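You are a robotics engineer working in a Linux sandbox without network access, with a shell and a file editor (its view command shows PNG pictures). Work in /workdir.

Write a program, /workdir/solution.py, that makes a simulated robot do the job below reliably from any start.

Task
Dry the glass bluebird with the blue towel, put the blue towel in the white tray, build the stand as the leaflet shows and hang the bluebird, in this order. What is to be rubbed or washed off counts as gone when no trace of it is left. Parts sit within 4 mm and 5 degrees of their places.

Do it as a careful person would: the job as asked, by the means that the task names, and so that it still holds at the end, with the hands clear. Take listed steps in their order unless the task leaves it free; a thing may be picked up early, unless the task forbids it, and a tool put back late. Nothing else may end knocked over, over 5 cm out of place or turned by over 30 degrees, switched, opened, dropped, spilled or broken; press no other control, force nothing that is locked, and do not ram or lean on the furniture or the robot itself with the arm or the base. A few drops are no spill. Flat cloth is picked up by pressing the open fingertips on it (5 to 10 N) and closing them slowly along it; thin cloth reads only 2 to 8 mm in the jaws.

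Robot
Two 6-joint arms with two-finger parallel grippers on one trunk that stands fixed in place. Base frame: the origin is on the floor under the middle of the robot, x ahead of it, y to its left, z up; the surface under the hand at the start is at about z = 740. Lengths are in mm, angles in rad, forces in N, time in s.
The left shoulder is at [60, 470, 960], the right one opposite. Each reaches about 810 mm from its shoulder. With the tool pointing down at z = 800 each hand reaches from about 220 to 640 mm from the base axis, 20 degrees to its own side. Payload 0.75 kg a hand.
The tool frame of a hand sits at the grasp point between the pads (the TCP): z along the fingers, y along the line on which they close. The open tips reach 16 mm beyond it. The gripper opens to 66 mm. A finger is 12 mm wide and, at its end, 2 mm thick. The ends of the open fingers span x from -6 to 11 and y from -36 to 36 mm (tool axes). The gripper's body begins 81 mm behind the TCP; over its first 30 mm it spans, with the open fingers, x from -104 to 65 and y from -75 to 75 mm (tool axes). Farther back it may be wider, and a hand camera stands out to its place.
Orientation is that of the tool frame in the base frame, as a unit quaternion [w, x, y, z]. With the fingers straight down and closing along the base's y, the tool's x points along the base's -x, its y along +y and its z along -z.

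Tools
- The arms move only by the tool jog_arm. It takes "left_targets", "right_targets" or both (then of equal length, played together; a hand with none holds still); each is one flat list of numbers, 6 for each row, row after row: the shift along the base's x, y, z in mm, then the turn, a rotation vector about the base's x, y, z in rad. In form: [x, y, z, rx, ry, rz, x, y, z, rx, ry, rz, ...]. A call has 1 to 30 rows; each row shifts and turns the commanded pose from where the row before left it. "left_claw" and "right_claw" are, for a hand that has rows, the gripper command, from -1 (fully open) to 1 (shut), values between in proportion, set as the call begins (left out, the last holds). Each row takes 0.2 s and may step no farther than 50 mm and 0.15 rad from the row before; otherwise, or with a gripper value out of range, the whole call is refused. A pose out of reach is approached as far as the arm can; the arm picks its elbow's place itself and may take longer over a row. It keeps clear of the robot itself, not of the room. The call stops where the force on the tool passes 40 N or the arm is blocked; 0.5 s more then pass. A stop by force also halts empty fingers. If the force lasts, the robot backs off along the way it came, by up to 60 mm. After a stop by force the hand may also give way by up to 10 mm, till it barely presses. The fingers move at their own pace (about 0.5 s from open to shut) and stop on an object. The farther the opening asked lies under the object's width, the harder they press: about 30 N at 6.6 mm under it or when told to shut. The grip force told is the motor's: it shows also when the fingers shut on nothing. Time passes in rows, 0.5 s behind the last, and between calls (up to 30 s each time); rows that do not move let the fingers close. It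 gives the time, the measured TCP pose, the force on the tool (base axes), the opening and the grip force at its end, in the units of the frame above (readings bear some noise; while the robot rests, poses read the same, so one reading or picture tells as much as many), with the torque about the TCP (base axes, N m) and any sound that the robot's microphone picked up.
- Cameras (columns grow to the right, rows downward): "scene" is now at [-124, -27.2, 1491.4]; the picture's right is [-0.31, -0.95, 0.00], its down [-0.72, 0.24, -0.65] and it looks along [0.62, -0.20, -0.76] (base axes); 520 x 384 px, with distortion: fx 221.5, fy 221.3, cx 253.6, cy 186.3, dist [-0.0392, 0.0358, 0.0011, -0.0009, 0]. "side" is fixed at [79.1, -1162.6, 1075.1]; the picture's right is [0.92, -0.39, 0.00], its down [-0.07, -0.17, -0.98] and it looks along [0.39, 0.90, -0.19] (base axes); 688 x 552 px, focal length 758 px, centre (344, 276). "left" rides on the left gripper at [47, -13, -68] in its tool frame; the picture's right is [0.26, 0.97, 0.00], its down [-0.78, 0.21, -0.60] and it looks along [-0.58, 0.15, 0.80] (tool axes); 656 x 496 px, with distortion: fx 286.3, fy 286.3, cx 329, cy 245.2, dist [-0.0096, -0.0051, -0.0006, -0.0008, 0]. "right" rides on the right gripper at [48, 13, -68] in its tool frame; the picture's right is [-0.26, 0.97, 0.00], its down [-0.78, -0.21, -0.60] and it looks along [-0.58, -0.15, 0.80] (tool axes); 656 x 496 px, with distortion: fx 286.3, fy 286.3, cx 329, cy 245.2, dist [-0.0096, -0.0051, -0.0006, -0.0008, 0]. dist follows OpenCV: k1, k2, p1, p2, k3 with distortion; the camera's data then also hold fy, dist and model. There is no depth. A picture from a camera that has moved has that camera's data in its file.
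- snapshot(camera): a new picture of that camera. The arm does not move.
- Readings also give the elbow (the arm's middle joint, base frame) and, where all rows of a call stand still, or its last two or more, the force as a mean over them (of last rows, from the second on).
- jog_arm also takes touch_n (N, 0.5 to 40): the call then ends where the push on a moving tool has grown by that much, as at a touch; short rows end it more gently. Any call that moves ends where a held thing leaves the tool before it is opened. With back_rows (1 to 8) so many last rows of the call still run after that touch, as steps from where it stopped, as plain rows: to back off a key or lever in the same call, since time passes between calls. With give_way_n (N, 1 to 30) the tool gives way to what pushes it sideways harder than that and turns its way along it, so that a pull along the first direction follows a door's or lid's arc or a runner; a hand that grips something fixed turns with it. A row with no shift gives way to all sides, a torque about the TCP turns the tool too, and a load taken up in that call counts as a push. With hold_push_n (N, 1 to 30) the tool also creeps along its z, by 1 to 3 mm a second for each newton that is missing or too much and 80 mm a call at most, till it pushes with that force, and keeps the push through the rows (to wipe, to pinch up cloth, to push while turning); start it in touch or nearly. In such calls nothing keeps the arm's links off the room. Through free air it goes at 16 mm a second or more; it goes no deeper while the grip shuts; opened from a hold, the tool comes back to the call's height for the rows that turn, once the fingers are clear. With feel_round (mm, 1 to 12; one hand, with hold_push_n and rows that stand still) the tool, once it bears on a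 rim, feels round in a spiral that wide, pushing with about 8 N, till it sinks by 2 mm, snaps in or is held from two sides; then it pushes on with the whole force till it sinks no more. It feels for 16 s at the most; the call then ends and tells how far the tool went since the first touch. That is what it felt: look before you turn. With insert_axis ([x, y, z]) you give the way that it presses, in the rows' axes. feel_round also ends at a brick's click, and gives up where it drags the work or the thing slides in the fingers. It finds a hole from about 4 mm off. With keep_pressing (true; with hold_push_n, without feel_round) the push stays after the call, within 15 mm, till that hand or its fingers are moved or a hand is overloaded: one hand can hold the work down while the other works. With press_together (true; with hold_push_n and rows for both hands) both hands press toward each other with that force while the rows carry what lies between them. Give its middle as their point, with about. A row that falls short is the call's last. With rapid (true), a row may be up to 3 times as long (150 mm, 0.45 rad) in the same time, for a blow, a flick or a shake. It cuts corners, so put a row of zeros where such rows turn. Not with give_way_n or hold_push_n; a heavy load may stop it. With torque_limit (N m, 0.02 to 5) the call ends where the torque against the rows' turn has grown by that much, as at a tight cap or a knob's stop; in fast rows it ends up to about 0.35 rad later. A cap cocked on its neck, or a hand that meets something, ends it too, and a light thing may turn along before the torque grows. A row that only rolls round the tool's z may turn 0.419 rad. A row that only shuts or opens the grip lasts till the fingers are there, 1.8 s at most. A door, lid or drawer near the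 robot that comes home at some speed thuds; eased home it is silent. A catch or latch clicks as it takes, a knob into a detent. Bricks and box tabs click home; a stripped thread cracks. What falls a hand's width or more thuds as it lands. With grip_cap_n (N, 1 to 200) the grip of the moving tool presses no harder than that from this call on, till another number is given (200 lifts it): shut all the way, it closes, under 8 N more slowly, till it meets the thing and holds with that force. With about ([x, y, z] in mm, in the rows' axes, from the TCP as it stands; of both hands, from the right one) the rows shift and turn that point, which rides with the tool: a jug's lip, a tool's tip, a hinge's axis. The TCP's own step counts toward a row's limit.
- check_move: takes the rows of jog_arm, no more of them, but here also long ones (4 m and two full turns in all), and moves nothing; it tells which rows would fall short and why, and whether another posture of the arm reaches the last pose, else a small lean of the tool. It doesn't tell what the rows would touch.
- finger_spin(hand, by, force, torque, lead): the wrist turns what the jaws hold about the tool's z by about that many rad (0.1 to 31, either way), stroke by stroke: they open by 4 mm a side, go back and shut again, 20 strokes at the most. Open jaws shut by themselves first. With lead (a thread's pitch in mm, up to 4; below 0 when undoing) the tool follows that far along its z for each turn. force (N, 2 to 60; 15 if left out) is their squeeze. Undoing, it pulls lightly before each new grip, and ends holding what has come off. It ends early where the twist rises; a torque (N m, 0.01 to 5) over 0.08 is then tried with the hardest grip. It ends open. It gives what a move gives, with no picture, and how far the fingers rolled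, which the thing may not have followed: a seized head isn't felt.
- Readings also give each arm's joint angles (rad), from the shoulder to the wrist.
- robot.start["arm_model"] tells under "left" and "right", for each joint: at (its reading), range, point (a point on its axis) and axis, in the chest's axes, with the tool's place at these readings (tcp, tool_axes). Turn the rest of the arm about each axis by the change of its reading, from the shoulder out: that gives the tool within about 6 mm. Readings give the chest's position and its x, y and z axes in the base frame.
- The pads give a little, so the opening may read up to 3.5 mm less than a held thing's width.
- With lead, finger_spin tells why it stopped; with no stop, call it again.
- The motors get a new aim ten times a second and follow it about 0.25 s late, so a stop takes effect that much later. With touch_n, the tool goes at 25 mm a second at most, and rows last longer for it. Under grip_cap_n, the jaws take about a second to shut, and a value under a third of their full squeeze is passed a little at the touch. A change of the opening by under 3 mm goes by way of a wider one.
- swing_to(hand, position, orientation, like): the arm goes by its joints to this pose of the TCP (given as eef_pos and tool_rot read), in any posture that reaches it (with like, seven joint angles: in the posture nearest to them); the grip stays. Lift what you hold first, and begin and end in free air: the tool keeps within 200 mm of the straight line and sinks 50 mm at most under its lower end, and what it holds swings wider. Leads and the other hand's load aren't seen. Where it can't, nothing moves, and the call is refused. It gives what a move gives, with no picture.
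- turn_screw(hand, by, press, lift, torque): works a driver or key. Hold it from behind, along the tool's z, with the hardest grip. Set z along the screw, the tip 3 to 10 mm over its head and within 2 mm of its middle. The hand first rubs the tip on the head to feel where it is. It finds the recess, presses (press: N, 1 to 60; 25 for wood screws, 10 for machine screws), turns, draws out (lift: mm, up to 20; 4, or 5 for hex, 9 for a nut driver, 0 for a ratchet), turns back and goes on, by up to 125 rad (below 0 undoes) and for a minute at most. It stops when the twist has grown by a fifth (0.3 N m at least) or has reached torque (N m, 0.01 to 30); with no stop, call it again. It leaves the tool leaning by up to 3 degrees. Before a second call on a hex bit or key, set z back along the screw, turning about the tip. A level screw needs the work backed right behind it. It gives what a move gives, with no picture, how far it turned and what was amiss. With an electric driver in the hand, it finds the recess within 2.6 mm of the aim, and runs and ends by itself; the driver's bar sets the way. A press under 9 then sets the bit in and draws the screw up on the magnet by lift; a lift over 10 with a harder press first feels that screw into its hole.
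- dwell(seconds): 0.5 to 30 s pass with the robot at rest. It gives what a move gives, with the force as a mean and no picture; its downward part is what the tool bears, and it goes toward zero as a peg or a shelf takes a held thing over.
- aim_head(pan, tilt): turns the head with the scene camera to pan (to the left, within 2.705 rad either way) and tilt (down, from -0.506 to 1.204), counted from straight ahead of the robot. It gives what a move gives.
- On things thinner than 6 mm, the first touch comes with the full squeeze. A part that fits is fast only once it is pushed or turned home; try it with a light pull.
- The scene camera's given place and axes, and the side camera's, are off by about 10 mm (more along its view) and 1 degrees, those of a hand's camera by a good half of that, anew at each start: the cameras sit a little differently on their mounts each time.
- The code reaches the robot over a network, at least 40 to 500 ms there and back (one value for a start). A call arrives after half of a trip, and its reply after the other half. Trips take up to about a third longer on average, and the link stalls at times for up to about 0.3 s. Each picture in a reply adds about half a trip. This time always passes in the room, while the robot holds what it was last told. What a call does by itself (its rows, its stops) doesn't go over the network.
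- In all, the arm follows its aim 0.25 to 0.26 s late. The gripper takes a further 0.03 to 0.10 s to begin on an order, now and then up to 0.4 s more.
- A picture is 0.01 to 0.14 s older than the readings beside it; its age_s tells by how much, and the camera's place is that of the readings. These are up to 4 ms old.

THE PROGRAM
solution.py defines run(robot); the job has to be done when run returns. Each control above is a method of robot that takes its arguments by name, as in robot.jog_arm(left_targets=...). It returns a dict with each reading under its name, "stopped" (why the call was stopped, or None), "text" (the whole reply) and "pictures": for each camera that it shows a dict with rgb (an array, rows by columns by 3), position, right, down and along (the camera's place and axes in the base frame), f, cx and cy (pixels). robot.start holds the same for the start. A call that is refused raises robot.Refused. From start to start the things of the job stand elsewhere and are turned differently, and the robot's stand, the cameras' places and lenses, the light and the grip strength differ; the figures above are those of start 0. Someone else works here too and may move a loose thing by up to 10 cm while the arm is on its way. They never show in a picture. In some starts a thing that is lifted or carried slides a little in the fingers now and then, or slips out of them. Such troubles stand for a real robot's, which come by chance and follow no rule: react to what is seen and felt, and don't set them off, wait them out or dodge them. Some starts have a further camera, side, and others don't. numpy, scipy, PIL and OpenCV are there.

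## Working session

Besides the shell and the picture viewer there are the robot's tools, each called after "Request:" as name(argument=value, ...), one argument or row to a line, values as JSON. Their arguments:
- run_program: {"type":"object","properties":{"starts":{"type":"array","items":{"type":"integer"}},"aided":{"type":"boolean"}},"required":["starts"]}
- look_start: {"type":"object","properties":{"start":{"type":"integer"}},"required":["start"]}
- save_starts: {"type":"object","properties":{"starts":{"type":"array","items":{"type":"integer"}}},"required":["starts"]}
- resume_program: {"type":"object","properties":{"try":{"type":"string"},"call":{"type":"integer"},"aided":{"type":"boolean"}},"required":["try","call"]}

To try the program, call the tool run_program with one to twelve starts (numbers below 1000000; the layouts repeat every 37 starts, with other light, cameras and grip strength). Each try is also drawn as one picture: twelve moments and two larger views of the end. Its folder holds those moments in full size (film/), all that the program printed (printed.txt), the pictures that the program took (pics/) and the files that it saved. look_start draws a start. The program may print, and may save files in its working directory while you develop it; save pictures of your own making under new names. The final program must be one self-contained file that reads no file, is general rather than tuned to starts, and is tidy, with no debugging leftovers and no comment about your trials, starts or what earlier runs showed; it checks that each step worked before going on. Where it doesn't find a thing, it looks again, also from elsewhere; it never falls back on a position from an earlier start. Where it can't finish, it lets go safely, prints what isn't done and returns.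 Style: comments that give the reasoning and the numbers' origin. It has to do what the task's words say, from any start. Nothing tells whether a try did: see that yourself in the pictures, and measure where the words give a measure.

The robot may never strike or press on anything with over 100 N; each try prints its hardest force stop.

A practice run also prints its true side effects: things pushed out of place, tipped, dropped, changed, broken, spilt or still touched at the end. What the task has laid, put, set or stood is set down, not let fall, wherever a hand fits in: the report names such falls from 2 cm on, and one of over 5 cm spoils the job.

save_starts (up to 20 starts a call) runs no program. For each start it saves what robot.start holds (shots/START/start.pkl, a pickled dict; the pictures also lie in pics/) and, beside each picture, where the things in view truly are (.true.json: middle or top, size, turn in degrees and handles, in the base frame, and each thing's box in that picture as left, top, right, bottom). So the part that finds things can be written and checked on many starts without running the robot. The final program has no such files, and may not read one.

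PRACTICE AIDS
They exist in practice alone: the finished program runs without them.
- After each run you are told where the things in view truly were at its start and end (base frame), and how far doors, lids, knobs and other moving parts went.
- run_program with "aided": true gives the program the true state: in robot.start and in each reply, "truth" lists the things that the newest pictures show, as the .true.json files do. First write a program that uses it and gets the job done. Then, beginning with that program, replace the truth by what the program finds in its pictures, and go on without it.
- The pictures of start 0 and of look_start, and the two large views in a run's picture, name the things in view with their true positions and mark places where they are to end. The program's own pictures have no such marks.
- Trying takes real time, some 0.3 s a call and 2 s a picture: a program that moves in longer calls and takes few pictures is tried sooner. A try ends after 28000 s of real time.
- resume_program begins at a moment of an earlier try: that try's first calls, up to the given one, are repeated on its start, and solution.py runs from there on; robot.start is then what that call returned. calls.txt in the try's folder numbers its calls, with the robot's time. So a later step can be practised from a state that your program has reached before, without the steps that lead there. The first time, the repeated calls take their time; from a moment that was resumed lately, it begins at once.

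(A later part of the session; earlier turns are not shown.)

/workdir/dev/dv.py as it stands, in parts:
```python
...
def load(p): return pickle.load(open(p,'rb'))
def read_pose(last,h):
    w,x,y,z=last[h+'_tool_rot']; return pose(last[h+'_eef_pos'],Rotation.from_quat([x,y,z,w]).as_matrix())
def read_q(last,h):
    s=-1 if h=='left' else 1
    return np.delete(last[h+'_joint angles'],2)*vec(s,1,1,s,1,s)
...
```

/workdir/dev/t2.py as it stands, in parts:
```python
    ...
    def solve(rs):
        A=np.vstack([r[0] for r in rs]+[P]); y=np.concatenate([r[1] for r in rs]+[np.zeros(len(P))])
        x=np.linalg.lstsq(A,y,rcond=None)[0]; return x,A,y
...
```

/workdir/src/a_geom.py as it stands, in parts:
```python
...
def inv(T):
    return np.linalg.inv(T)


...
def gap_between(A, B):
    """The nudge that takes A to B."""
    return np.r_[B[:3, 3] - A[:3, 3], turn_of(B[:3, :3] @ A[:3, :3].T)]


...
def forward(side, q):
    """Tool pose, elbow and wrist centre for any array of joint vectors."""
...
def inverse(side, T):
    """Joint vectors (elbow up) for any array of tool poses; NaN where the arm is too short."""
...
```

Request:
run_program(
  starts=[4,12,0,5],
  aided=true,
)

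```text
start 4: the program ran to its end; ended at 295 s after 160 calls; force stops 0; side effects: none; picture: runs/009_start4/film.png
truly, at the start (base frame, mm): blue towel middle [333.0, 50.0, 748.0], its own corners [[266.0, 131.0, 746.0], [266.0, -32.0, 750.0], [405.0, -21.0, 748.0], [405.0, 121.0, 755.0]], 83% lying open; glass bluebird middle [441.0, 220.0, 787.0], turned -90.0 degrees; dish top [338.0, -231.0, 744.0], turned -92.0 degrees; slate stand base middle [479.0, 20.0, 757.0], turned -89.0 degrees; brass upright middle [545.0, -180.0, 847.0], turned -90.0 degrees; brass upright middle [545.0, -230.0, 847.0], turned -90.0 degrees; oak cross bar middle [544.0, -368.0, 748.0], turned -125.0 degrees; brass hook middle [470.0, -138.0, 746.0], turned -156.0 degrees; white tray middle [338.0, -231.0, 752.0], turned -92.0 degrees; bluebird stand leaflet middle [747.0, -41.0, 873.0], turned -86.0 degrees
truly, at the end (base frame, mm): blue towel middle [333.0, 50.0, 748.0], its own corners [[266.0, 131.0, 746.0], [266.0, -32.0, 750.0], [405.0, -21.0, 748.0], [405.0, 121.0, 755.0]], 83% lying open; glass bluebird middle [441.0, 220.0, 787.0], turned -90.0 degrees; dish top [338.0, -231.0, 744.0], turned -92.0 degrees; slate stand base middle [479.0, 20.0, 757.0], turned -89.0 degrees; brass upright middle [545.0, -180.0, 847.0], turned -90.0 degrees; brass upright middle [545.0, -230.0, 847.0], turned -90.0 degrees; oak cross bar middle [544.0, -368.0, 748.0], turned -125.0 degrees; brass hook middle [484.0, -132.0, 747.0], turned -160.0 degrees; white tray middle [338.0, -231.0, 752.0], turned -92.0 degrees; bluebird stand leaflet middle [747.0, -41.0, 873.0], turned -86.0 degrees
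truly, parts that move: mailer left inner wall turns from 90 (shut) to 0 (open) degrees: 0 at the start, 0 to 0 on the way, 0 at the end; mailer left wall top turns from 90 (shut) to 0 (open) degrees: 0 at the start, 0 to 0 on the way, 0 at the end; mailer left back ear turns from 90 (shut) to 0 (open) degrees: 0 at the start, 0 to 0 on the way, 0 at the end; mailer left outer wall turns from 90 (shut) to 0 (open) degrees: -0 at the start, -0 to -0 on the way, -0 at the end
fing share 0.96 n 118 surprise 1.1
fing share 1.00 n 118 surprise 0.1
[ 44.46  -9.04 -71.36] [0.18 0.35 0.28 0.   0.   0.  ]
cal [-2.11  1.01  3.97] [  2.   4. -21.  -9.   5.   7.   3.  12.   7.   3.   5.   3.] share 0.98 n 198 surprise 4.4
cal [3.47 1.05 0.08] [ -7.   4. -18.  14.   6. -15.   2.  12.   7.   0.   5.   0.] share 0.98 n 185 surprise 3.2
cal [-1.16 -4.05  1.66] [ -3.   3. -17.  -7.   7.   4.   1.  12.   7.   0.   5.   0.] share 0.97 n 202 surprise 0.4
cal [-3.47 -0.22 -5.65] [ -5.  -7. -15.  11.  -6. -10.   0.  10.   7.   0.   5.   0.] share 0.97 n 214 surprise 1.8
cal [-6.11 -4.62  1.72] [ -1.   1. -17. -10.  13.  11.   0.   8.   6.   0.   0.   0.] share 0.96 n 181 surprise 0.7
left [-13.42  -1.14   9.63  49.26  13.3   54.84   2.1   -2.5   -1.02   4.36  -8.8   -5.25  -0.09] [478.77  20.28 740.  ] -88.94817445907572
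fing share 0.94 n 118 surprise 4.0
fing share 0.93 n 118 surprise 0.3
[ 54.34   8.71 -75.7 ] [0.22 0.41 0.31 0.   0.   0.  ]
cal [ 1.69 -2.35  6.83] [ 11. -23.  16. -18. -22.   2.   3.  10.   7.   3.   6.   3.] share 0.64 n 204 surprise 3.8
cal [-6.15  1.84  0.86] [ 2. -7. -6. -4.  2.  3.  1.  8.  3.  0.  5.  3.] share 1.00 n 206 surprise 1.2
cal [-2.35 -1.6   1.41] [  4.  -0. -16. -12.  -0.   6.   0.  10.   7.   0.   4.   2.] share 0.98 n 188 surprise 0.8
cal [-0.33  2.1   2.32] [  4.   3. -16.   0.   7.   2.   0.  10.   6.   0.   3.   2.] share 0.98 n 203 surprise 1.2
cal [-2.69  0.87 -0.99] [  2. -20.   6.   0. -16. -14.   1.   7.   4.   0.   1.   3.] share 0.76 n 213 surprise 3.4
right [  4.63  -4.2    6.   -23.97  18.34 -19.85   2.72   1.4   -2.27   0.82  -2.15  -5.66  -0.94] [478.4   20.05 740.  ] -89.11133495864182
(0, 0, 0) 3.4/15 2.5/11 1.7/17
(0, 0, -10) 3.0/8 2.1/4 0.9/4
(0, 0, 10) 1.3/5 2.7/3 1.8/4
(3, 0, 0) 1.9/3 1.2/1 0.7/2
(-3, 0, 0) 0.9/7 1.1/6 1.2/4
(0, 3, 0) 2.0/8 2.1/3 1.1/3
(0, 0, 1) 1.9/3 0.6/5 0.7/3
(0, 0, -1) 0.6/5 1.2/7 1.2/4
(20, 0, 0) 0.5/5 0.3/5 0.6/5
(0, 0, -30) 2.3/9 0.9/5 2.1/1
[[ -5.5  -0.4 -15.7  25.3  -1.8 -28.4]
 [  1.7  13.3   5.5   2.7   3.4   3.3]]
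(0, 0, 0) 2.2/6 2.5/9 2.7/6
(0, 0, -10) 4.0/15 3.1/11 1.5/6
(0, 0, 10) 0.7/2 0.6/2 1.9/4
(3, 0, 0) 2.4/7 1.0/6 1.6/1
(-3, 0, 0) 1.5/4 0.7/6 0.7/7
(0, 3, 0) 2.0/4 1.2/2 0.8/1
(0, 0, 1) 1.2/1 2.0/8 1.0/6
(0, 0, -1) 1.6/5 1.3/6 1.2/6
(20, 0, 0) 2.3/4 1.5/4 0.4/5
(0, 0, -30) 1.3/10 1.4/3 0.9/9
[[  7.9   8.4 -20.2 -31.5   0.4  38.7]
 [  2.4  13.    6.2   3.6   2.1   1.4]]
294.6

start 12: the program ran to its end; ended at 278 s after 158 calls; force stops 0; side effects: none; picture: runs/009_start12/film.png
truly, at the start (base frame, mm): blue towel middle [333.0, 0.0, 748.0], its own corners [[266.0, 81.0, 746.0], [266.0, -82.0, 750.0], [405.0, -71.0, 748.0], [405.0, 71.0, 755.0]], 83% lying open; glass bluebird middle [441.0, 170.0, 787.0], turned -90.0 degrees; dish top [349.0, -280.0, 744.0], turned -96.0 degrees; slate stand base middle [471.0, -8.0, 757.0], turned -90.0 degrees; brass upright middle [545.0, -230.0, 847.0], turned -90.0 degrees; brass upright middle [545.0, -280.0, 847.0], turned -90.0 degrees; oak cross bar middle [571.0, -416.0, 748.0], turned 27.0 degrees; brass hook middle [483.0, -273.0, 746.0], turned -45.0 degrees; mailer left inner wall middle [390.0, -733.0, 741.0], turned to 0.0 degrees (shut 90.0, open 0.0); mailer left wall top middle [390.0, -773.0, 741.0], turned to 0.0 degrees (shut 90.0, open 0.0); mailer left front ear middle [294.0, -829.0, 741.0], turned to -0.0 degrees (shut 90.0, open 0.0); heart case middle [325.0, -605.0, 748.0], turned -90.0 degrees; mailer left outer wall middle [390.0, -814.0, 741.0], turned to -0.0 degrees (shut 90.0, open 0.0); wax pot middle [420.0, -605.0, 748.0], turned -90.0 degrees; mailer left back ear middle [485.0, -829.0, 741.0], turned to 0.0 degrees (shut 90.0, open 0.0); buffer middle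 [510.0, -605.0, 748.0], turned -90.0 degrees
truly, at the end (base frame, mm): blue towel middle [333.0, 0.0, 748.0], its own corners [[266.0, 81.0, 746.0], [266.0, -82.0, 750.0], [405.0, -71.0, 748.0], [405.0, 71.0, 755.0]], 83% lying open; glass bluebird middle [441.0, 170.0, 787.0], turned -90.0 degrees; dish top [349.0, -280.0, 744.0], turned -96.0 degrees; slate stand base middle [471.0, -8.0, 757.0], turned -90.0 degrees; brass upright middle [545.0, -230.0, 847.0], turned -90.0 degrees; brass upright middle [545.0, -280.0, 847.0], turned -90.0 degrees; oak cross bar middle [571.0, -416.0, 748.0], turned 27.0 degrees; brass hook middle [483.0, -273.0, 746.0], turned -45.0 degrees; white tray middle [349.0, -280.0, 752.0], turned -96.0 degrees; bluebird stand leaflet middle [695.0, -34.0, 873.0], turned -83.0 degrees
truly, parts that move: mailer left inner wall turns from 90 (shut) to 0 (open) degrees: 0 at the start, 0 to 0 on the way, 0 at the end; mailer left wall top turns from 90 (shut) to 0 (open) degrees: 0 at the start, 0 to 0 on the way, 0 at the end; mailer left front ear turns from 90 (shut) to 0 (open) degrees: -0 at the start, -0 to -0 on the way, -0 at the end; mailer left outer wall turns from 90 (shut) to 0 (open) degrees: -0 at the start, -0 to -0 on the way, -0 at the end; mailer left back ear turns from 90 (shut) to 0 (open) degrees: 0 at the start, 0 to 0 on the way, 0 at the end; mailer front wall turns from 90 (shut) to 0 (open) degrees: -0 at the start, -0 to -0 on the way, -0 at the end; mailer left lid wing turns from 90 (shut) to 0 (open) degrees: 0 at the start, 0 to 0 on the way, 0 at the end
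fing share 0.98 n 118 surprise 2.4
fing share 1.00 n 118 surprise 0.2
[ 45.61 -13.55 -75.36] [0.19 0.35 0.3  0.   0.   0.  ]
cal [-0.99  1.23  2.77] [ -7.   0. -11.  24.   3. -24.   3.  12.   8.   3.   5.   3.] share 0.95 n 184 surprise 1.3
cal [-2.79  0.08 -2.67] [ -5.  -1. -15.  26.   1. -21.   3.  12.   8.   3.   5.   3.] share 0.96 n 174 surprise 1.5
cal [ 2.11 -1.18  2.35] [ -1.   2. -21.   4.  12.  -3.   2.  12.   9.   0.   7.   0.] share 1.00 n 204 surprise 1.9
cal [-0.52 -0.77 -2.56] [ -7.  -7.  -8.  21. -10. -15.   1.  13.  10.   0.  10.   0.] share 0.92 n 179 surprise 0.4
cal [-1.89 -4.21  3.73] [ -4.   3. -21.  -1.   9.   1.   1.  15.  12.   0.  12.   0.] share 0.93 n 196 surprise 0.8
left [  6.74  -7.42  -2.98 -21.28  20.13 -35.22   0.63   0.67  -1.1   -2.63   3.89  -4.68  -1.07] [470.93  -8.07 740.  ] -89.7063361873162
fing share 0.99 n 118 surprise 2.3
fing share 0.99 n 118 surprise 0.5
[ 48.16  19.44 -69.07] [0.2  0.37 0.3  0.   0.   0.  ]
cal [-3.08 -0.31  1.85] [  2.  -2.  -8. -24.  -1.  24.   3.  12.   8.   2.   5.   2.] share 0.94 n 201 surprise 4.8
cal [-0.52 -0.92 -3.42] [ -4. -12.  -5. -10. -18.   8.   3.  11.   8.   1.   6.   1.] share 0.99 n 197 surprise 13.9
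cal [ 5.83 -4.11  0.7 ] [  2.   4. -25.   0.   2.   4.   1.  12.  13.   4.  11.   2.] share 0.97 n 163 surprise 4.6
cal [ 1.78  3.49 -3.6 ] [  1. -15.  -6.  -5. -17.   9.   1.  18.  19.   5.  12.   3.] share 0.99 n 196 surprise 7.2
cal [ 2.11 -0.8   4.08] [ -5.   1. -22.  15.   6. -10.   3.  18.  18.   8.  11.   8.] share 0.98 n 186 surprise 2.6
right [-24.81  -8.01   9.26  90.3  -22.62  -7.33  -1.75  -3.19  -1.16  -3.86  -9.1   -5.61  -0.09] [471.11  -7.75 740.  ] -89.71302700314763
(0, 0, 0) 1.9/15 2.0/17 1.9/9
(0, 0, -10) 2.1/3 2.6/6 2.3/13
(0, 0, 10) 1.0/9 2.4/4 1.3/2
(3, 0, 0) 1.7/4 2.6/6 1.6/6
(-3, 0, 0) 2.3/6 1.0/4 1.3/4
(0, 3, 0) 1.3/3 1.6/4 0.5/4
(0, 0, 1) 1.9/2 0.8/2 1.5/4
(0, 0, -1) 1.6/5 1.0/3 1.9/6
(20, 0, 0) 1.2/2 1.0/4 0.9/2
(0, 0, -30) 1.8/4 0.9/2 2.4/6
[[ -8.4   0.2 -14.2  37.8  -8.4 -36.3]
 [  2.5  14.2   4.3   2.2   2.2   1.8]]
(0, 0, 0) 4.1/6 1.1/7 0.9/3
(0, 0, -10) 1.8/10 1.3/5 1.2/1
(0, 0, 10) 1.3/5 1.7/6 0.7/6
(3, 0, 0) 0.5/4 1.2/5 0.9/3
(-3, 0, 0) 2.1/4 1.0/7 0.5/2
(0, 3, 0) 1.4/3 0.9/3 1.1/4
(0, 0, 1) 1.3/3 0.8/6 2.1/2
(0, 0, -1) 1.4/1 1.1/2 1.9/5
(20, 0, 0) 1.2/2 1.1/3 0.8/2
(0, 0, -30) 1.2/5 1.1/5 0.6/6
[[ -1.7  -4.7 -13.5  21.4   2.9 -17.9]
 [  2.7  11.9   7.8   4.1   2.9   5.2]]
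278.0

start 0: the program crashed; ended at 31 s after 22 calls; force stops 0; side effects: none; picture: runs/009_start0/film.png
truly, at the start (base frame, mm): blue towel middle [383.0, -50.0, 748.0], its own corners [[316.0, 31.0, 746.0], [316.0, -132.0, 750.0], [455.0, -120.0, 748.0], [455.0, 21.0, 755.0]], 83% lying open; glass bluebird middle [491.0, 120.0, 787.0], turned -90.0 degrees; dish top [418.0, -261.0, 744.0], turned -90.0 degrees; slate stand base middle [585.0, -95.0, 757.0], turned -76.0 degrees; brass upright middle [595.0, -280.0, 847.0], turned -90.0 degrees; brass upright middle [595.0, -330.0, 847.0], turned -90.0 degrees; oak cross bar middle [510.0, -459.0, 748.0], turned 14.0 degrees; brass hook middle [515.0, -507.0, 747.0], turned 75.0 degrees; heart case middle [375.0, -655.0, 748.0], turned -90.0 degrees; mailer left front ear middle [345.0, -878.0, 741.0], turned to -0.0 degrees (shut 90.0, open 0.0); mailer left inner wall middle [440.0, -783.0, 741.0], turned to 0.0 degrees (shut 90.0, open 0.0); mailer left wall top middle [440.0, -823.0, 741.0], turned to 0.0 degrees (shut 90.0, open 0.0); mailer left outer wall middle [440.0, -864.0, 741.0], turned to -0.0 degrees (shut 90.0, open 0.0); wax pot middle [470.0, -655.0, 748.0], turned -90.0 degrees; mailer front wall middle [344.0, -1000.0, 741.0], turned to -0.0 degrees (shut 90.0, open 0.0); mailer left back ear middle [535.0, -878.0, 741.0], turned to 0.0 degrees (shut 90.0, open 0.0)
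truly, at the end (base frame, mm): blue towel middle [383.0, -50.0, 748.0], its own corners [[316.0, 31.0, 746.0], [316.0, -132.0, 750.0], [455.0, -120.0, 748.0], [455.0, 21.0, 755.0]], 83% lying open; glass bluebird middle [491.0, 120.0, 787.0], turned -90.0 degrees; dish top [418.0, -261.0, 744.0], turned -90.0 degrees; slate stand base middle [585.0, -95.0, 757.0], turned -76.0 degrees; brass upright middle [595.0, -280.0, 847.0], turned -90.0 degrees; brass upright middle [595.0, -330.0, 847.0], turned -90.0 degrees; oak cross bar middle [510.0, -459.0, 748.0], turned 14.0 degrees; brass hook middle [515.0, -507.0, 747.0], turned 75.0 degrees; white tray middle [418.0, -261.0, 752.0], turned -90.0 degrees; bluebird stand leaflet middle [794.0, -30.0, 873.0], turned -91.0 degrees
truly, parts that move: mailer left front ear turns from 90 (shut) to 0 (open) degrees: -0 at the start, -0 to -0 on the way, -0 at the end; mailer left inner wall turns from 90 (shut) to 0 (open) degrees: 0 at the start, 0 to 0 on the way, 0 at the end; mailer left wall top turns from 90 (shut) to 0 (open) degrees: 0 at the start, 0 to 0 on the way, 0 at the end; mailer left outer wall turns from 90 (shut) to 0 (open) degrees: -0 at the start, -0 to -0 on the way, -0 at the end; mailer front wall turns from 90 (shut) to 0 (open) degrees: -0 at the start, -0 to -0 on the way, -0 at the end; mailer left back ear turns from 90 (shut) to 0 (open) degrees: 0 at the start, 0 to 0 on the way, 0 at the end
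fing share 0.97 n 118 surprise 1.5
fing share 0.97 n 118 surprise 0.7
[ 54.57 -12.51 -69.68] [0.21 0.41 0.3  0.   0.   0.  ]
cal [-2.16 -0.68  3.08] [  6.  -6. -12. -11.  -4.   7.   3.  11.   8.   3.   5.   3.] share 0.85 n 189 surprise 2.0
cal [6.42 2.13 2.9 ] [ -6. -16.   8.   9. -10.   1.   2.  11.   7.   1.   6.   2.] share 0.96 n 209 surprise 4.0
cal [-4.18 -3.11  2.05] [ -2.   3. -16.  10.   8.  -5.   0.  12.   8.   1.  12.   5.] share 0.99 n 205 surprise 1.3
cal [-0.26  2.   -8.41] [ -6. -21.   8.   6. -15.  15.   0.  11.   7.   2.  11.   8.] share 0.77 n 220 surprise 4.9
cal [80.93 61.76  5.28] [-26. -39.  26.  26. -34.  -5.   5.  18.  15.   7.  12.   8.] share 0.80 n 216 surprise 2.5
left [-12.49   5.16   1.3   49.73  -0.2  -44.61   0.54  -0.93   0.9    2.47  -6.7   -5.33   1.23] [584.94 -94.9  740.  ] -76.02640110761341
fing share 0.99 n 118 surprise 2.1
fing share 1.00 n 118 surprise 0.2
[ 47.07   9.34 -66.8 ] [0.18 0.36 0.27 0.   0.   0.  ]
cal [-0.89  0.23  2.36] [ -7.  -6.  -5.  22.  -5. -17.   3.  11.   8.   4.   5.   3.] share 0.99 n 188 surprise 10.1
Traceback (most recent call last):
  File "solution.py", line 1005, in run
    calibrate(rig,[L,R],5)
    ~~~~~~~~~^^^^^^^^^^^^^
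  File "solution.py", line 982, in calibrate
    arm.travel(T,margin=35); e=gap_between(T,arm.tool)
    ~~~~~~~~~~^^^^^^^^^^^^^
  File "solution.py", line 871, in travel
    raise Trouble("no free way for the %s arm" % self.side)
<run_path>.Trouble: no free way for the right arm

start 5: the program ran to its end; ended at 322 s after 161 calls; force stops 0; side effects: none; picture: runs/009_start5/film.png
truly, at the start (base frame, mm): blue towel middle [383.0, 50.0, 748.0], its own corners [[316.0, 131.0, 746.0], [316.0, -32.0, 750.0], [455.0, -21.0, 748.0], [455.0, 121.0, 755.0]], 83% lying open; glass bluebird middle [491.0, 220.0, 787.0], turned -90.0 degrees; dish top [380.0, -206.0, 744.0], turned -93.0 degrees; slate stand base middle [528.0, 19.0, 757.0], turned -84.0 degrees; brass upright middle [595.0, -180.0, 847.0], turned -90.0 degrees; brass upright middle [595.0, -230.0, 847.0], turned -90.0 degrees; oak cross bar middle [531.0, -217.0, 748.0], turned -115.0 degrees; brass hook middle [590.0, -390.0, 746.0], turned 43.0 degrees; mailer left front ear middle [344.0, -779.0, 741.0], turned to -0.0 degrees (shut 90.0, open 0.0); mailer left wall top middle [440.0, -723.0, 741.0], turned to 0.0 degrees (shut 90.0, open 0.0); mailer left inner wall middle [440.0, -683.0, 741.0], turned to 0.0 degrees (shut 90.0, open 0.0); mailer left outer wall middle [440.0, -764.0, 741.0], turned to -0.0 degrees (shut 90.0, open 0.0); heart case middle [375.0, -555.0, 748.0], turned -90.0 degrees; mailer front wall middle [343.0, -900.0, 741.0], turned to -0.0 degrees (shut 90.0, open 0.0); wax pot middle [470.0, -555.0, 748.0], turned -90.0 degrees; mailer left back ear middle [535.0, -779.0, 741.0], turned to 0.0 degrees (shut 90.0, open 0.0)
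truly, at the end (base frame, mm): blue towel middle [383.0, 50.0, 748.0], its own corners [[316.0, 131.0, 746.0], [316.0, -32.0, 750.0], [455.0, -21.0, 748.0], [455.0, 121.0, 755.0]], 83% lying open; glass bluebird middle [491.0, 220.0, 787.0], turned -90.0 degrees; dish top [380.0, -206.0, 744.0], turned -93.0 degrees; slate stand base middle [528.0, 19.0, 757.0], turned -84.0 degrees; brass upright middle [595.0, -180.0, 847.0], turned -90.0 degrees; brass upright middle [595.0, -230.0, 847.0], turned -90.0 degrees; oak cross bar middle [531.0, -217.0, 748.0], turned -115.0 degrees; brass hook middle [590.0, -390.0, 746.0], turned 43.0 degrees; white tray middle [380.0, -206.0, 752.0], turned -93.0 degrees; bluebird stand leaflet middle [755.0, -116.0, 873.0], turned -98.0 degrees
truly, parts that move: mailer left front ear turns from 90 (shut) to 0 (open) degrees: -0 at the start, -0 to -0 on the way, -0 at the end; mailer left wall top turns from 90 (shut) to 0 (open) degrees: 0 at the start, 0 to 0 on the way, 0 at the end; mailer left inner wall turns from 90 (shut) to 0 (open) degrees: 0 at the start, 0 to 0 on the way, 0 at the end; mailer left outer wall turns from 90 (shut) to 0 (open) degrees: -0 at the start, -0 to -0 on the way, -0 at the end; mailer front wall turns from 90 (shut) to 0 (open) degrees: -0 at the start, -0 to -0 on the way, -0 at the end; mailer left back ear turns from 90 (shut) to 0 (open) degrees: 0 at the start, 0 to 0 on the way, 0 at the end
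fing share 0.97 n 118 surprise 4.8
fing share 1.00 n 118 surprise 0.3
[ 43.19 -15.72 -57.  ] [0.18 0.34 0.26 0.   0.   0.  ]
cal [-2.13  1.25  3.4 ] [ -6.   2. -13.  24.   1. -24.   3.  12.   8.   3.   5.   3.] share 0.99 n 183 surprise 0.8
cal [-3.59 -0.32 -1.87] [ -8.  -2. -11.   8. -20.  -9.   3.  13.   8.   5.   6.   3.] share 0.94 n 183 surprise 5.8
cal [-1.76 -8.89  2.46] [  2.  -2. -15.  -8.   4.  11.   2.  13.   8.   3.   5.   1.] share 0.99 n 198 surprise 2.3
cal [ 0.69 -1.22  1.66] [ -2. -16.   9. -20. -17.  31.   1.  12.   7.   5.   1.   4.] share 0.81 n 215 surprise 1.5
cal [-4.02 -2.3  -0.78] [  2.  -8.  -7. -13.  -4.  10.   0.  12.   8.   6.   2.   7.] share 0.99 n 196 surprise 2.7
left [ -1.27  -2.41  -8.41 -15.46  -5.11  41.98  -2.6    1.95  -2.85   5.37  -5.69  -5.9    0.05] [528.29  18.78 740.  ] -84.14253117902058
fing share 1.00 n 118 surprise 2.3
fing share 1.00 n 118 surprise 0.2
[ 40.4   15.82 -66.44] [0.17 0.3  0.28 0.   0.   0.  ]
cal [-2.42  2.65 -2.19] [-10. -18.   1.  13.  -4. -11.   3.  10.   7.   3.   5.   3.] share 1.00 n 202 surprise 3.9
cal [ 1.49 -4.43 -5.76] [ -6. -21.  -5.  19.  -2. -13.   3.  12.   4.   1.   5.   3.] share 0.99 n 161 surprise 2.2
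cal [ 0.7  -3.03 -1.35] [ -3.   1. -26.  19.  17.  -4.   2.  16.   8.   1.  12.   0.] share 1.00 n 173 surprise 11.5
cal [ -3.99  -0.09 -10.87] [ -4.   3. -41.  15.  25.  -6.   1.  16.   0.   4.   4.   0.] share 1.00 n 183 surprise 10.6
cal [13.14  6.39 11.87] [  1.  -9. -17.  -9.   2.   4.   1.  16.   1.   2.   6.   0.] share 0.83 n 182 surprise 2.3
right [  7.08 -10.38   4.96  -5.71 -37.33  34.05  -5.02  -2.35  -2.66  -2.29   0.69  -4.82  -1.95] [528.94  19.17 740.  ] -83.89009842264525
(0, 0, 0) 1.9/8 2.0/8 4.5/21
(0, 0, -10) 2.4/12 1.4/1 1.1/4
(0, 0, 10) 4.1/6 2.2/7 1.7/6
(3, 0, 0) 2.3/7 1.6/9 0.5/1
(-3, 0, 0) 1.2/4 0.9/3 1.0/3
(0, 3, 0) 1.6/5 1.5/2 1.8/8
(0, 0, 1) 0.8/5 1.7/5 2.3/4
(0, 0, -1) 1.3/6 0.9/5 0.2/5
(20, 0, 0) 1.4/7 1.3/8 0.5/3
(0, 0, -30) 2.6/6 1.6/4 1.4/5
[[ -6.9  -3.2 -13.3  34.8  -2.  -37.2]
 [  2.2  14.    6.3   1.1   4.    1.1]]
(0, 0, 0) 1.0/5 1.8/10 1.0/5
(0, 0, -10) 2.0/5 2.4/6 0.9/7
(0, 0, 10) 0.5/2 0.7/4 1.4/3
(3, 0, 0) 0.5/4 1.4/5 2.1/5
(-3, 0, 0) 1.6/10 0.9/2 0.5/3
(0, 3, 0) 0.4/4 1.0/3 1.4/3
(0, 0, 1) 1.1/1 1.9/8 4.4/15
(0, 0, -1) 3.2/9 2.2/6 1.0/4
(20, 0, 0) 0.5/5 0.4/3 0.8/3
(0, 0, -30) 1.8/3 0.6/3 1.3/3
[[ -3.3  -3.6  -7.9  24.   -4.8 -22.4]
 [  1.9  13.3   7.7   1.8   3.6   1.8]]
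322.3
```

```bash
cd /workdir && cat > dev/t.py <<'E'
exec(open('dev/dv.py').read())
C=load('runs/009_start12/calls.pkl')
for h in ('left',):
  for c in C:
    if h+'_targets' not in c['args']: continue
    r=c['reply']; q=read_q(r,h); qi=inverse(h,read_pose(r,h)); qc=inverse(h,c['cmd'][h])
    print('%5.1f'%r['clock'],'%2d'%(len(c['args'][h+'_targets'])//6),np.round(q,2),np.round((qc-q)*1000).astype(int),''.join('-0+'[int(p)+1] for p in c['push'][h]),np.round(np.abs(q-qi).max()*1000),np.round(gap_between(read_pose(r,h),c['cmd'][h])*[1,1,1,1e3,1e3,1e3]).astype(int),r['stopped'] or '')
E
python3 dev/t.py | head -60
```

```text
  1.0  1 [-1.06  0.28  1.21 -0.    1.67 -1.05] [ 0 -3  4  1  0  0] 000000 3.0 [0 0 0 2 0 0] 
  2.1  1 [-1.06  0.28  1.21 -0.    1.67 -1.05] [ 0 -3  2  3  0  0] 000000 4.0 [0 1 0 4 0 0] 
  5.9 15 [-1.04  0.52  1.54  0.52  0.69 -0.2 ] [ -5  11  -2  41  -3 -38] ++++-+ 2.0 [  3  -1  -3   6 -20   7] 
  9.1 12 [-0.76  0.54  1.55 -0.39  0.58  0.04] [ -2   8  -6  19  -8 -16] +++--+ 4.0 [ 2  0 -3 10 -7  4] 
 12.0 11 [-1.15  0.69  1.05  0.48  1.23 -1.27] [ -3  12 -28   3  18  -5] -+-++- 3.0 [ 0 -3  2  2 -3  7] 
 15.7 15 [-0.76  0.55  1.67 -0.63  0.36  0.83] [ -6 -22   6  16 -29 -11] +-+--+ 8.0 [  4  -2  12 -12 -39   6] 
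 19.8 16 [-1.29  0.74  1.55  1.31  0.89 -1.8 ] [ -6  17 -33  -8  23   2] -+-++- 1.0 [  1  -5   1  -4 -11  15] 
 23.5 15 [-1.07  0.29  1.19  0.03  1.66 -1.02] [  1 -17 -10  -2   9   2] +---++ 3.0 [  0   2  10 -16  -5  -2] 
 60.5 13 [-0.89  0.5   1.55 -0.    0.7   0.06] [ -6   9   0  33 -14 -28] ++++-+ 3.0 [  2  -1  -4   8 -18   4] 
 61.7  3 [-0.9   0.5   1.54  0.01  0.7   0.05] [-13 -19 -13  39  -9 -44] ---+-- 3.0 [  3  -7  16 -21 -40   9] 
 62.9  3 [-0.9   0.5   1.53  0.02  0.72  0.02] [-12 -19  -8  38  -7 -37] ---++- 3.0 [  2  -5  14 -15 -38   3] 
 64.1  3 [-0.9   0.5   1.54  0.02  0.7   0.04] [-11 -18   2  41 -12 -35] --++-+ 2.0 [  2  -3  10 -10 -35   3] 
 65.2  3 [-0.9   0.51  1.56  0.03  0.67  0.03] [ -5  10  -4  40  -6 -42] ++++-- 2.0 [  3   0  -4  11 -15  12] 
 66.4  3 [-0.9   0.52  1.55  0.04  0.67  0.02] [ -4   5 -14  32  -5 -33] ++-++- 3.0 [  4  -3   1  -1 -19   9] 
 67.6  3 [-0.9   0.51  1.55  0.02  0.67  0.03] [ -4 -20 -12  34  -6 -31] +---++ 4.0 [  6  -5  16 -19 -37   9] 
 69.0  4 [-0.9   0.48  1.52  0.02  0.72  0.03] [ -7 -18 -13  44  -2 -42] +--++- 3.0 [  6  -3  15 -12 -42  13] 
 70.2  3 [-0.9   0.48  1.52  0.03  0.74  0.03] [-12 -19  -5  39 -12 -38] ---++- 3.0 [  2  -6  13 -19 -38   4] 
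 71.3  3 [-0.9   0.48  1.52  0.03  0.73  0.02] [ -9 -19   3  33 -14 -29] --+--+ 2.0 [  1  -3  10 -12 -33   3] 
 72.5  3 [-0.9   0.5   1.54  0.03  0.7   0.03] [ -5  13  -5  32  -9 -31] +++--+ 3.0 [  3  -1  -5   9 -13   9] 
 73.7  3 [-0.9   0.51  1.53  0.03  0.71  0.04] [ -4   8 -11  31 -10 -32] ++--++ 2.0 [  5  -2   0   0 -20  11] 
 74.9  3 [-0.9   0.51  1.52  0.03  0.7   0.04] [ -1 -22  -9  30  -9 -32] +----+ 5.0 [  6  -3  16 -20 -35  13] 
 76.1  3 [-0.91  0.49  1.55  0.04  0.69  0.02] [ -7 -18  -3  33  -5 -35] --++-- 3.0 [  2  -3  11 -11 -29   8] 
 77.4  3 [-0.91  0.49  1.55  0.04  0.7   0.02] [ -1  12  -5  27  -6 -26] +++-++ 4.0 [  3   0  -4   8 -11   8] 
 78.6  3 [-0.9   0.49  1.55  0.03  0.7   0.03] [ -5   9 -11  33  -8 -36] ++--++ 3.0 [  4  -3  -1   2 -19  12] 
 79.7  3 [-0.9   0.49  1.55  0.03  0.7   0.04] [ -5 -15  -7  31  -7 -33] +-+--+ 5.0 [  4  -3  11 -14 -29   8] 
 80.9  3 [-0.89  0.49  1.55  0.02  0.7   0.04] [ -6  10 -12  35  -9 -37] ++--++ 3.0 [  4  -4   0   1 -21  10] 
 82.1  3 [-0.9   0.49  1.55  0.03  0.7   0.03] [ -8 -18 -10  30 -12 -30] ---+-- 2.0 [  4  -6  14 -22 -35   7] 
 83.3  3 [-0.9   0.49  1.54  0.03  0.7   0.02] [ -6  14 -18  28  -3 -31] -+--+- 4.0 [  4  -5   0  -1 -17   7] 
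 84.5  3 [-0.9   0.5   1.54  0.03  0.7   0.03] [ -3  12 -17  29  -2 -29] ++--++ 3.0 [  5  -3   0   2 -16  11] 
 85.4  2 [-0.9   0.5   1.53  0.03  0.7   0.03] [ -3  11 -14  29  -2 -33] ++--++ 4.0 [  4  -2  -1   4 -14  10] 
 86.6  3 [-0.9   0.5   1.54  0.03  0.7   0.03] [ -5  11  -4  31  -5 -31] +++--+ 4.0 [  2  -1  -4  11 -11   7] 
 87.8  3 [-0.9   0.5   1.54  0.03  0.69  0.03] [ -5  11  -7  31   0 -32] +++-++ 2.0 [  2  -1  -3  13 -11   9] 
 89.0  3 [-0.9   0.5   1.54  0.03  0.7   0.03] [-10 -18  -7  32  -8 -34] --+++- 3.0 [  2  -5  13 -16 -32   4] 
 90.4  4 [-0.87  0.54  1.47  0.01  0.72  0.08] [ -6   9 -18  34   1 -35] ++--++ 3.0 [  4  -3   0   5 -17  10] 
 91.5  3 [-0.87  0.54  1.47  0.01  0.73  0.08] [-12   9 -19  38   2 -37] -+-++- 3.0 [  2  -5   1   7 -22   7] 
 92.5  2 [-0.87  0.54  1.47  0.01  0.73  0.07] [-12   9 -19  36   3 -35] -+-++- 2.0 [  2  -5   1   6 -20   5] 
 94.1  5 [-0.9   0.54  1.57  0.03  0.63  0.03] [-11  14  -9  37  -7 -39] -+++-- 4.0 [  1  -3  -4   7 -18   2] 
 95.1  2 [-0.9   0.54  1.57  0.03  0.62  0.03] [-10  14  -7  38 -13 -39] -+++-- 3.0 [  1  -4  -5   8 -18   3] 
 96.1  2 [-0.9   0.55  1.57  0.03  0.62  0.03] [-10  11  -8  40 -14 -41] -+++-- 3.0 [  2  -4  -3   4 -22   4] 
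 98.8 11 [-0.73  0.32  1.47  0.11  1.24 -0.56] [ -5 -13 -15  15   2 -17] +--++- 3.0 [  3  -2  11 -10 -27   7] 
101.6  9 [-0.68  0.42  1.52  0.02  1.1   0.03] [ -6  13   2  20 -12 -13] +++--+ 2.0 [ 2  0 -7 15 -9 -2] 
104.5 11 [-0.94  0.17  2.11  0.83  0.54 -1.35] [ -5  -1  -5  22  -2 -26] --++-- 2.0 [  2  -4   3 -10 -15  -2] 
108.7 17 [-0.32  0.23  2.12 -0.98  0.66  1.75] [ -6   8   5 -27 -34  29] +++-++ 2.0 [  4  -1  -3   4 -23  11] 
111.8 12 [-0.74  0.45  1.66  0.09  0.85  1.13] [ -9   4   5  31 -34 -29] -+-++- 2.0 [  3  -4  -2  -5 -32   0] 
118.0 27 [-0.96  0.39  2.64  2.69  0.99 -2.9 ] [-19  21  -6 -24  28  -7] -++++- 5.0 [  0  -3  -2  -8 -11  13] 
122.8 20 [-0.78  0.47  1.74  0.1   0.79 -0.53] [ -2  17 -22  17   4 -18] ++---+ 4.0 [ 5 -4 -2  4 -9  5] 
124.7  6 [-0.69  0.57  1.54  0.12  0.88 -0.54] [ -8  18 -29  16  13 -20] ++-++- 3.0 [ 4 -4 -1 10 -7  5] 
126.9  7 [-0.72  0.51  1.65  0.4   0.63 -0.73] [ -7 -11 -13  25   4 -26] --++-- 2.0 [  4  -5  10  -8 -27   2] 
129.3  8 [-0.77  0.59  1.59  0.74  0.7  -1.41] [ -6  17 -28  10  17 -12] -+-++- 2.0 [ 4 -4  0  5 -9  8] 
132.6 13 [-0.87  0.41  1.79 -0.02  0.35  0.07] [-12 -16  -4  66 -10 -65] --+--+ 2.0 [  2  -4  11 -11 -32   3] 
135.9 13 [-1.08  0.28  1.16  0.05  1.67 -1.05] [ -4 -21  -2   6   2  -8] ---++- 2.0 [ -2   2   9 -14 -13   4] 
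```

```bash
cd /workdir && cat > dev/t.py <<'E'
exec(open('dev/dv.py').read())
def jac(h,q):
    T=forward(h,q)[0]; J=np.array([gap_between(T,forward(h,q+1e-5*e)[0])/1e-5 for e in np.eye(6)]).T
    J[3:]=T[:3,:3].T@J[3:]; return J
def grav(h,q):
    def U(q):
        T,e,w=forward(h,q); return np.array([e[2],w[2],T[2,3],T[2,0]*100])
    return np.array([(U(q+1e-5*e)-U(q))/1e-5 for e in np.eye(6)])/300
for run in ('009_start12','009_start4','009_start5'):
  C=load('runs/%s/calls.pkl'%run)
  for h in ('left','right'):
    A=[];y=[];prev=None;jj=[]
    for c in C:
        r=c['reply']; q=inverse(h,read_pose(r,h))
        if h+'_targets' in c['args'] and prev is not None:
            qc=inverse(h,c['cmd'][h]); p=c['push'][h]; Ji=np.linalg.inv(jac(h,q)); G=grav(h,q)
            for j in range(6):
                if (q[j]-prev[j])*p[j]>0.004 and abs(qc[j]-q[j])<.1:
                    g=np.zeros(7)
                    if j==1: g[0]=G[1,0]; g[1]=G[1,1]-G[1,0]+.3*(G[1,2]-G[1,1])
                    if j==2: g[2]=G[2,1]; g[3]=G[2,2]-G[2,1]
                    if j==3: g[4]=G[3,2]
                    if j==4: g[5]=G[4,2]
                    if j==5: g[6]=G[5,3]
                    w=np.zeros(8); w[j]=p[j]
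                    if j==1: w[6]=p[j]*(abs(G[1,1])-1)
                    if j==2: w[7]=p[j]*(abs(G[2,2])-1)
                    A.append(np.r_[Ji[j]*[1,1,1,1e-3,1e-3,1e-3],g*1e-3,w*1e-3]*1e3); y.append((qc[j]-q[j])*1e3); jj.append(j)
        prev=q
    A=np.array(A);y=np.array(y);jj=np.array(jj); W=np.ones(len(y))
    for _ in range(5):
        x=np.linalg.solve((A.T*W)@A+.02*np.eye(A.shape[1]),(A.T*W)@y); r=y-A@x; W=1/(1+(r/3)**2)
    print(run,h,'off',np.round(x[:6],1),'grav',np.round(x[6:13],1),'w',np.round(x[13:],1),'res',[round(1.48*np.median(abs(r[jj==j])),1).item() for j in range(6)])
  print(C[0]['reply']['left_tool_rot'],C[0]['reply']['left_eef_pos'],C[0]['reply']['right_tool_rot'])
C=load('runs/009_start0/calls.pkl'); h='left'
for c in C[5:9]:
    r=c['reply']; print(read_q(r,h),inverse(h,c['cmd'][h]),r['text'][:300])
E
python3 dev/t.py
```

```text
009_start12 left off [  0.1  -0.1  -8.2 -17.5   9.7   0.5] grav [18.5  7.5  9.9 -0.8 17.1  4.7 -4.5] w [ 2.6 11.1  5.5  1.8  2.8  2.8  5.6  0.6] res [1.5, 2.3, 2.8, 3.5, 4.3, 3.8]
009_start12 right off [ -0.2   1.6  -4.3 -10.1   8.6   3.6] grav [ 17.9   9.6   7.8  -3.6   6.5   2.5 -10.7] w [ 2.   8.6  7.6  3.1  2.5  2.2 12.5  0.7] res [2.1, 2.2, 3.1, 7.3, 4.2, 6.9]
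[-0.003, 0.002, 1.0, 0.005] [274.9, 90.3, 1057.7] [-0.011, 0.002, 1.0, 0.009]
009_start4 left off [  0.6  -0.9  -6.3 -12.8  10.1   1.1] grav [16.1 10.8  5.2  2.7  7.  11.3 20.2] w [ 1.7 11.3  4.7  0.9  1.8  2.3  4.3 -6.3] res [1.5, 2.3, 4.0, 2.9, 5.3, 2.9]
009_start4 right off [-0.1  0.8 -9.7 16.4 14.3  0.4] grav [13.7 11.4  9.7  7.4 13.1  3.2 -3.1] w [ 1.6  9.1  6.3  1.9  2.9  1.2 10.2  0.4] res [1.9, 2.6, 3.6, 3.0, 4.7, 5.4]
[-0.004, 0.001, 1.0, 0.007] [315.2, 161.0, 1096.5] [-0.005, -0.003, 1.0, -0.006]
009_start5 left off [  0.7   0.   -8.  -16.7  12.6  -1.3] grav [19.9 10.2  5.6  1.9 20.5 -0.6 11.4] w [ 2.2  9.7  5.4  2.3  3.1  2.2 10.  -3. ] res [1.4, 2.2, 2.1, 4.4, 2.7, 3.1]
009_start5 right off [  0.1   1.1  -7.3 -13.   12.4   0.6] grav [ 23.7  11.7   2.3  -0.3  27.6   6.5 -15.2] w [ 1.8 13.8  7.2  0.4  3.1  1.9  0.1  6.9] res [1.7, 1.3, 2.8, 2.8, 3.5, 5.0]
[-0.006, 0.002, 1.0, 0.005] [330.3, 124.0, 1032.3] [-0.01, 0.003, 1.0, 0.01]
[-0.6   1.14  0.28 -0.47  1.33  1.04] [-0.61  1.04  0.46 -0.46  1.22  1.07] clock: 19.2
left_eef_pos: [560.7, 19.7, 915.2]
left_tool_rot: [0.237, 0.69, 0.658, -0.184]
left_wrist_force: [-8.3, 5.9, 0.6]
left_wrist_torque: [0.13, -0.07, -0.01]
left_finger_gap: 66.2
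left_grasp_force: 0.1
left_joint angles: [0.602, 1.136, 0.0, 0.278, 0.466, 1.33, -1.037]
left_elbow: [304.1, 302
[-0.6   1.14  0.26 -0.47  1.34  1.04] [-0.96  0.78  0.94  0.34  0.82 -0.86] clock: 20.4
left_eef_pos: [561.3, 18.6, 919.5]
left_tool_rot: [0.242, 0.692, 0.655, -0.184]
left_wrist_force: [1.6, -1.1, -0.5]
left_wrist_torque: [-0.01, -0.2, 0.09]
left_finger_gap: 66.2
left_grasp_force: 0.0
left_joint angles: [0.602, 1.143, 0.0, 0.255, 0.468, 1.337, -1.038]
left_elbow: [305.9, 3
[-0.6   1.15  0.25 -0.47  1.35  1.04] [-0.95  0.37  1.19 -0.02  1.56 -0.9 ] clock: 21.5
left_eef_pos: [560.1, 19.3, 918.2]
left_tool_rot: [0.239, 0.693, 0.654, -0.185]
left_wrist_force: [0.7, 0.2, -1.3]
left_wrist_torque: [-0.11, -0.17, 0.15]
left_finger_gap: 66.2
left_grasp_force: 0.0
left_joint angles: [0.602, 1.145, 0.0, 0.251, 0.468, 1.346, -1.04]
left_elbow: [305.9, 30
[-0.6   1.15  0.24 -0.47  1.35  1.04] [-0.95  0.37  1.19 -0.02  1.56 -0.9 ] clock: 22.3
left_eef_pos: [560.2, 19.2, 918.5]
left_tool_rot: [0.24, 0.694, 0.654, -0.184]
left_wrist_force: [3.2, -2.2, -1.3]
left_mean force: [2.37, -1.65, -1.37]
left_wrist_torque: [-0.03, -0.04, 0.01]
left_finger_gap: 66.2
left_grasp_force: 0.1
left_joint angles: [0.602, 1.15, 0.0, 0.239, 0.466,
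```

```bash
cd /workdir && cat > dev/t2.py <<'E'
exec(open('dev/dv.py').read())
C=load('runs/009_start0/calls.pkl'); h='left'
for c in C[4:9]:
    r=c['reply']; print(len(c['args'].get(h+'_targets',[]))//6,r['stopped'],read_q(r,h),inverse(h,c['cmd'][h]),[l[:260] for l in r['text'].split('\n') if not l.startswith(('left_','right_','chest','head'))])
E
python3 dev/t2.py
```

```text
14 None [-1.14  1.    0.64  0.65  1.14 -0.95] [-1.14  1.02  0.61  0.66  1.17 -0.96] ['clock: 15.3', "left joints allow a turn about the tool's z of: [4.014, -2.094]"]
16 None [-0.6   1.14  0.28 -0.47  1.33  1.04] [-0.61  1.04  0.46 -0.46  1.22  1.07] ['clock: 19.2', "left joints allow a turn about the tool's z of: [1.92, -4.014]"]
16 None [-0.6   1.14  0.26 -0.47  1.34  1.04] [-0.96  0.78  0.94  0.34  0.82 -0.86] ['clock: 20.4', 'left hand out of reach, approached as far as the arm can: row 1 (row 1: the arm is stretched; short by 4.0 mm and 0.0 rad)', "left joints allow a turn about the tool's z of: [1.92, -4.014]"]
27 None [-0.6   1.15  0.25 -0.47  1.35  1.04] [-0.95  0.37  1.19 -0.02  1.56 -0.9 ] ['clock: 21.5', 'left hand out of reach, approached as far as the arm can: row 1 (row 1: the arm is stretched; short by 10.0 mm and 0.14 rad)', "left joints allow a turn about the tool's z of: [1.92, -4.014]"]
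0 None [-0.6   1.15  0.24 -0.47  1.35  1.04] [-0.95  0.37  1.19 -0.02  1.56 -0.9 ] ['clock: 22.3', "right joints allow a turn about the tool's z of: [3.84, -2.094]"]
```

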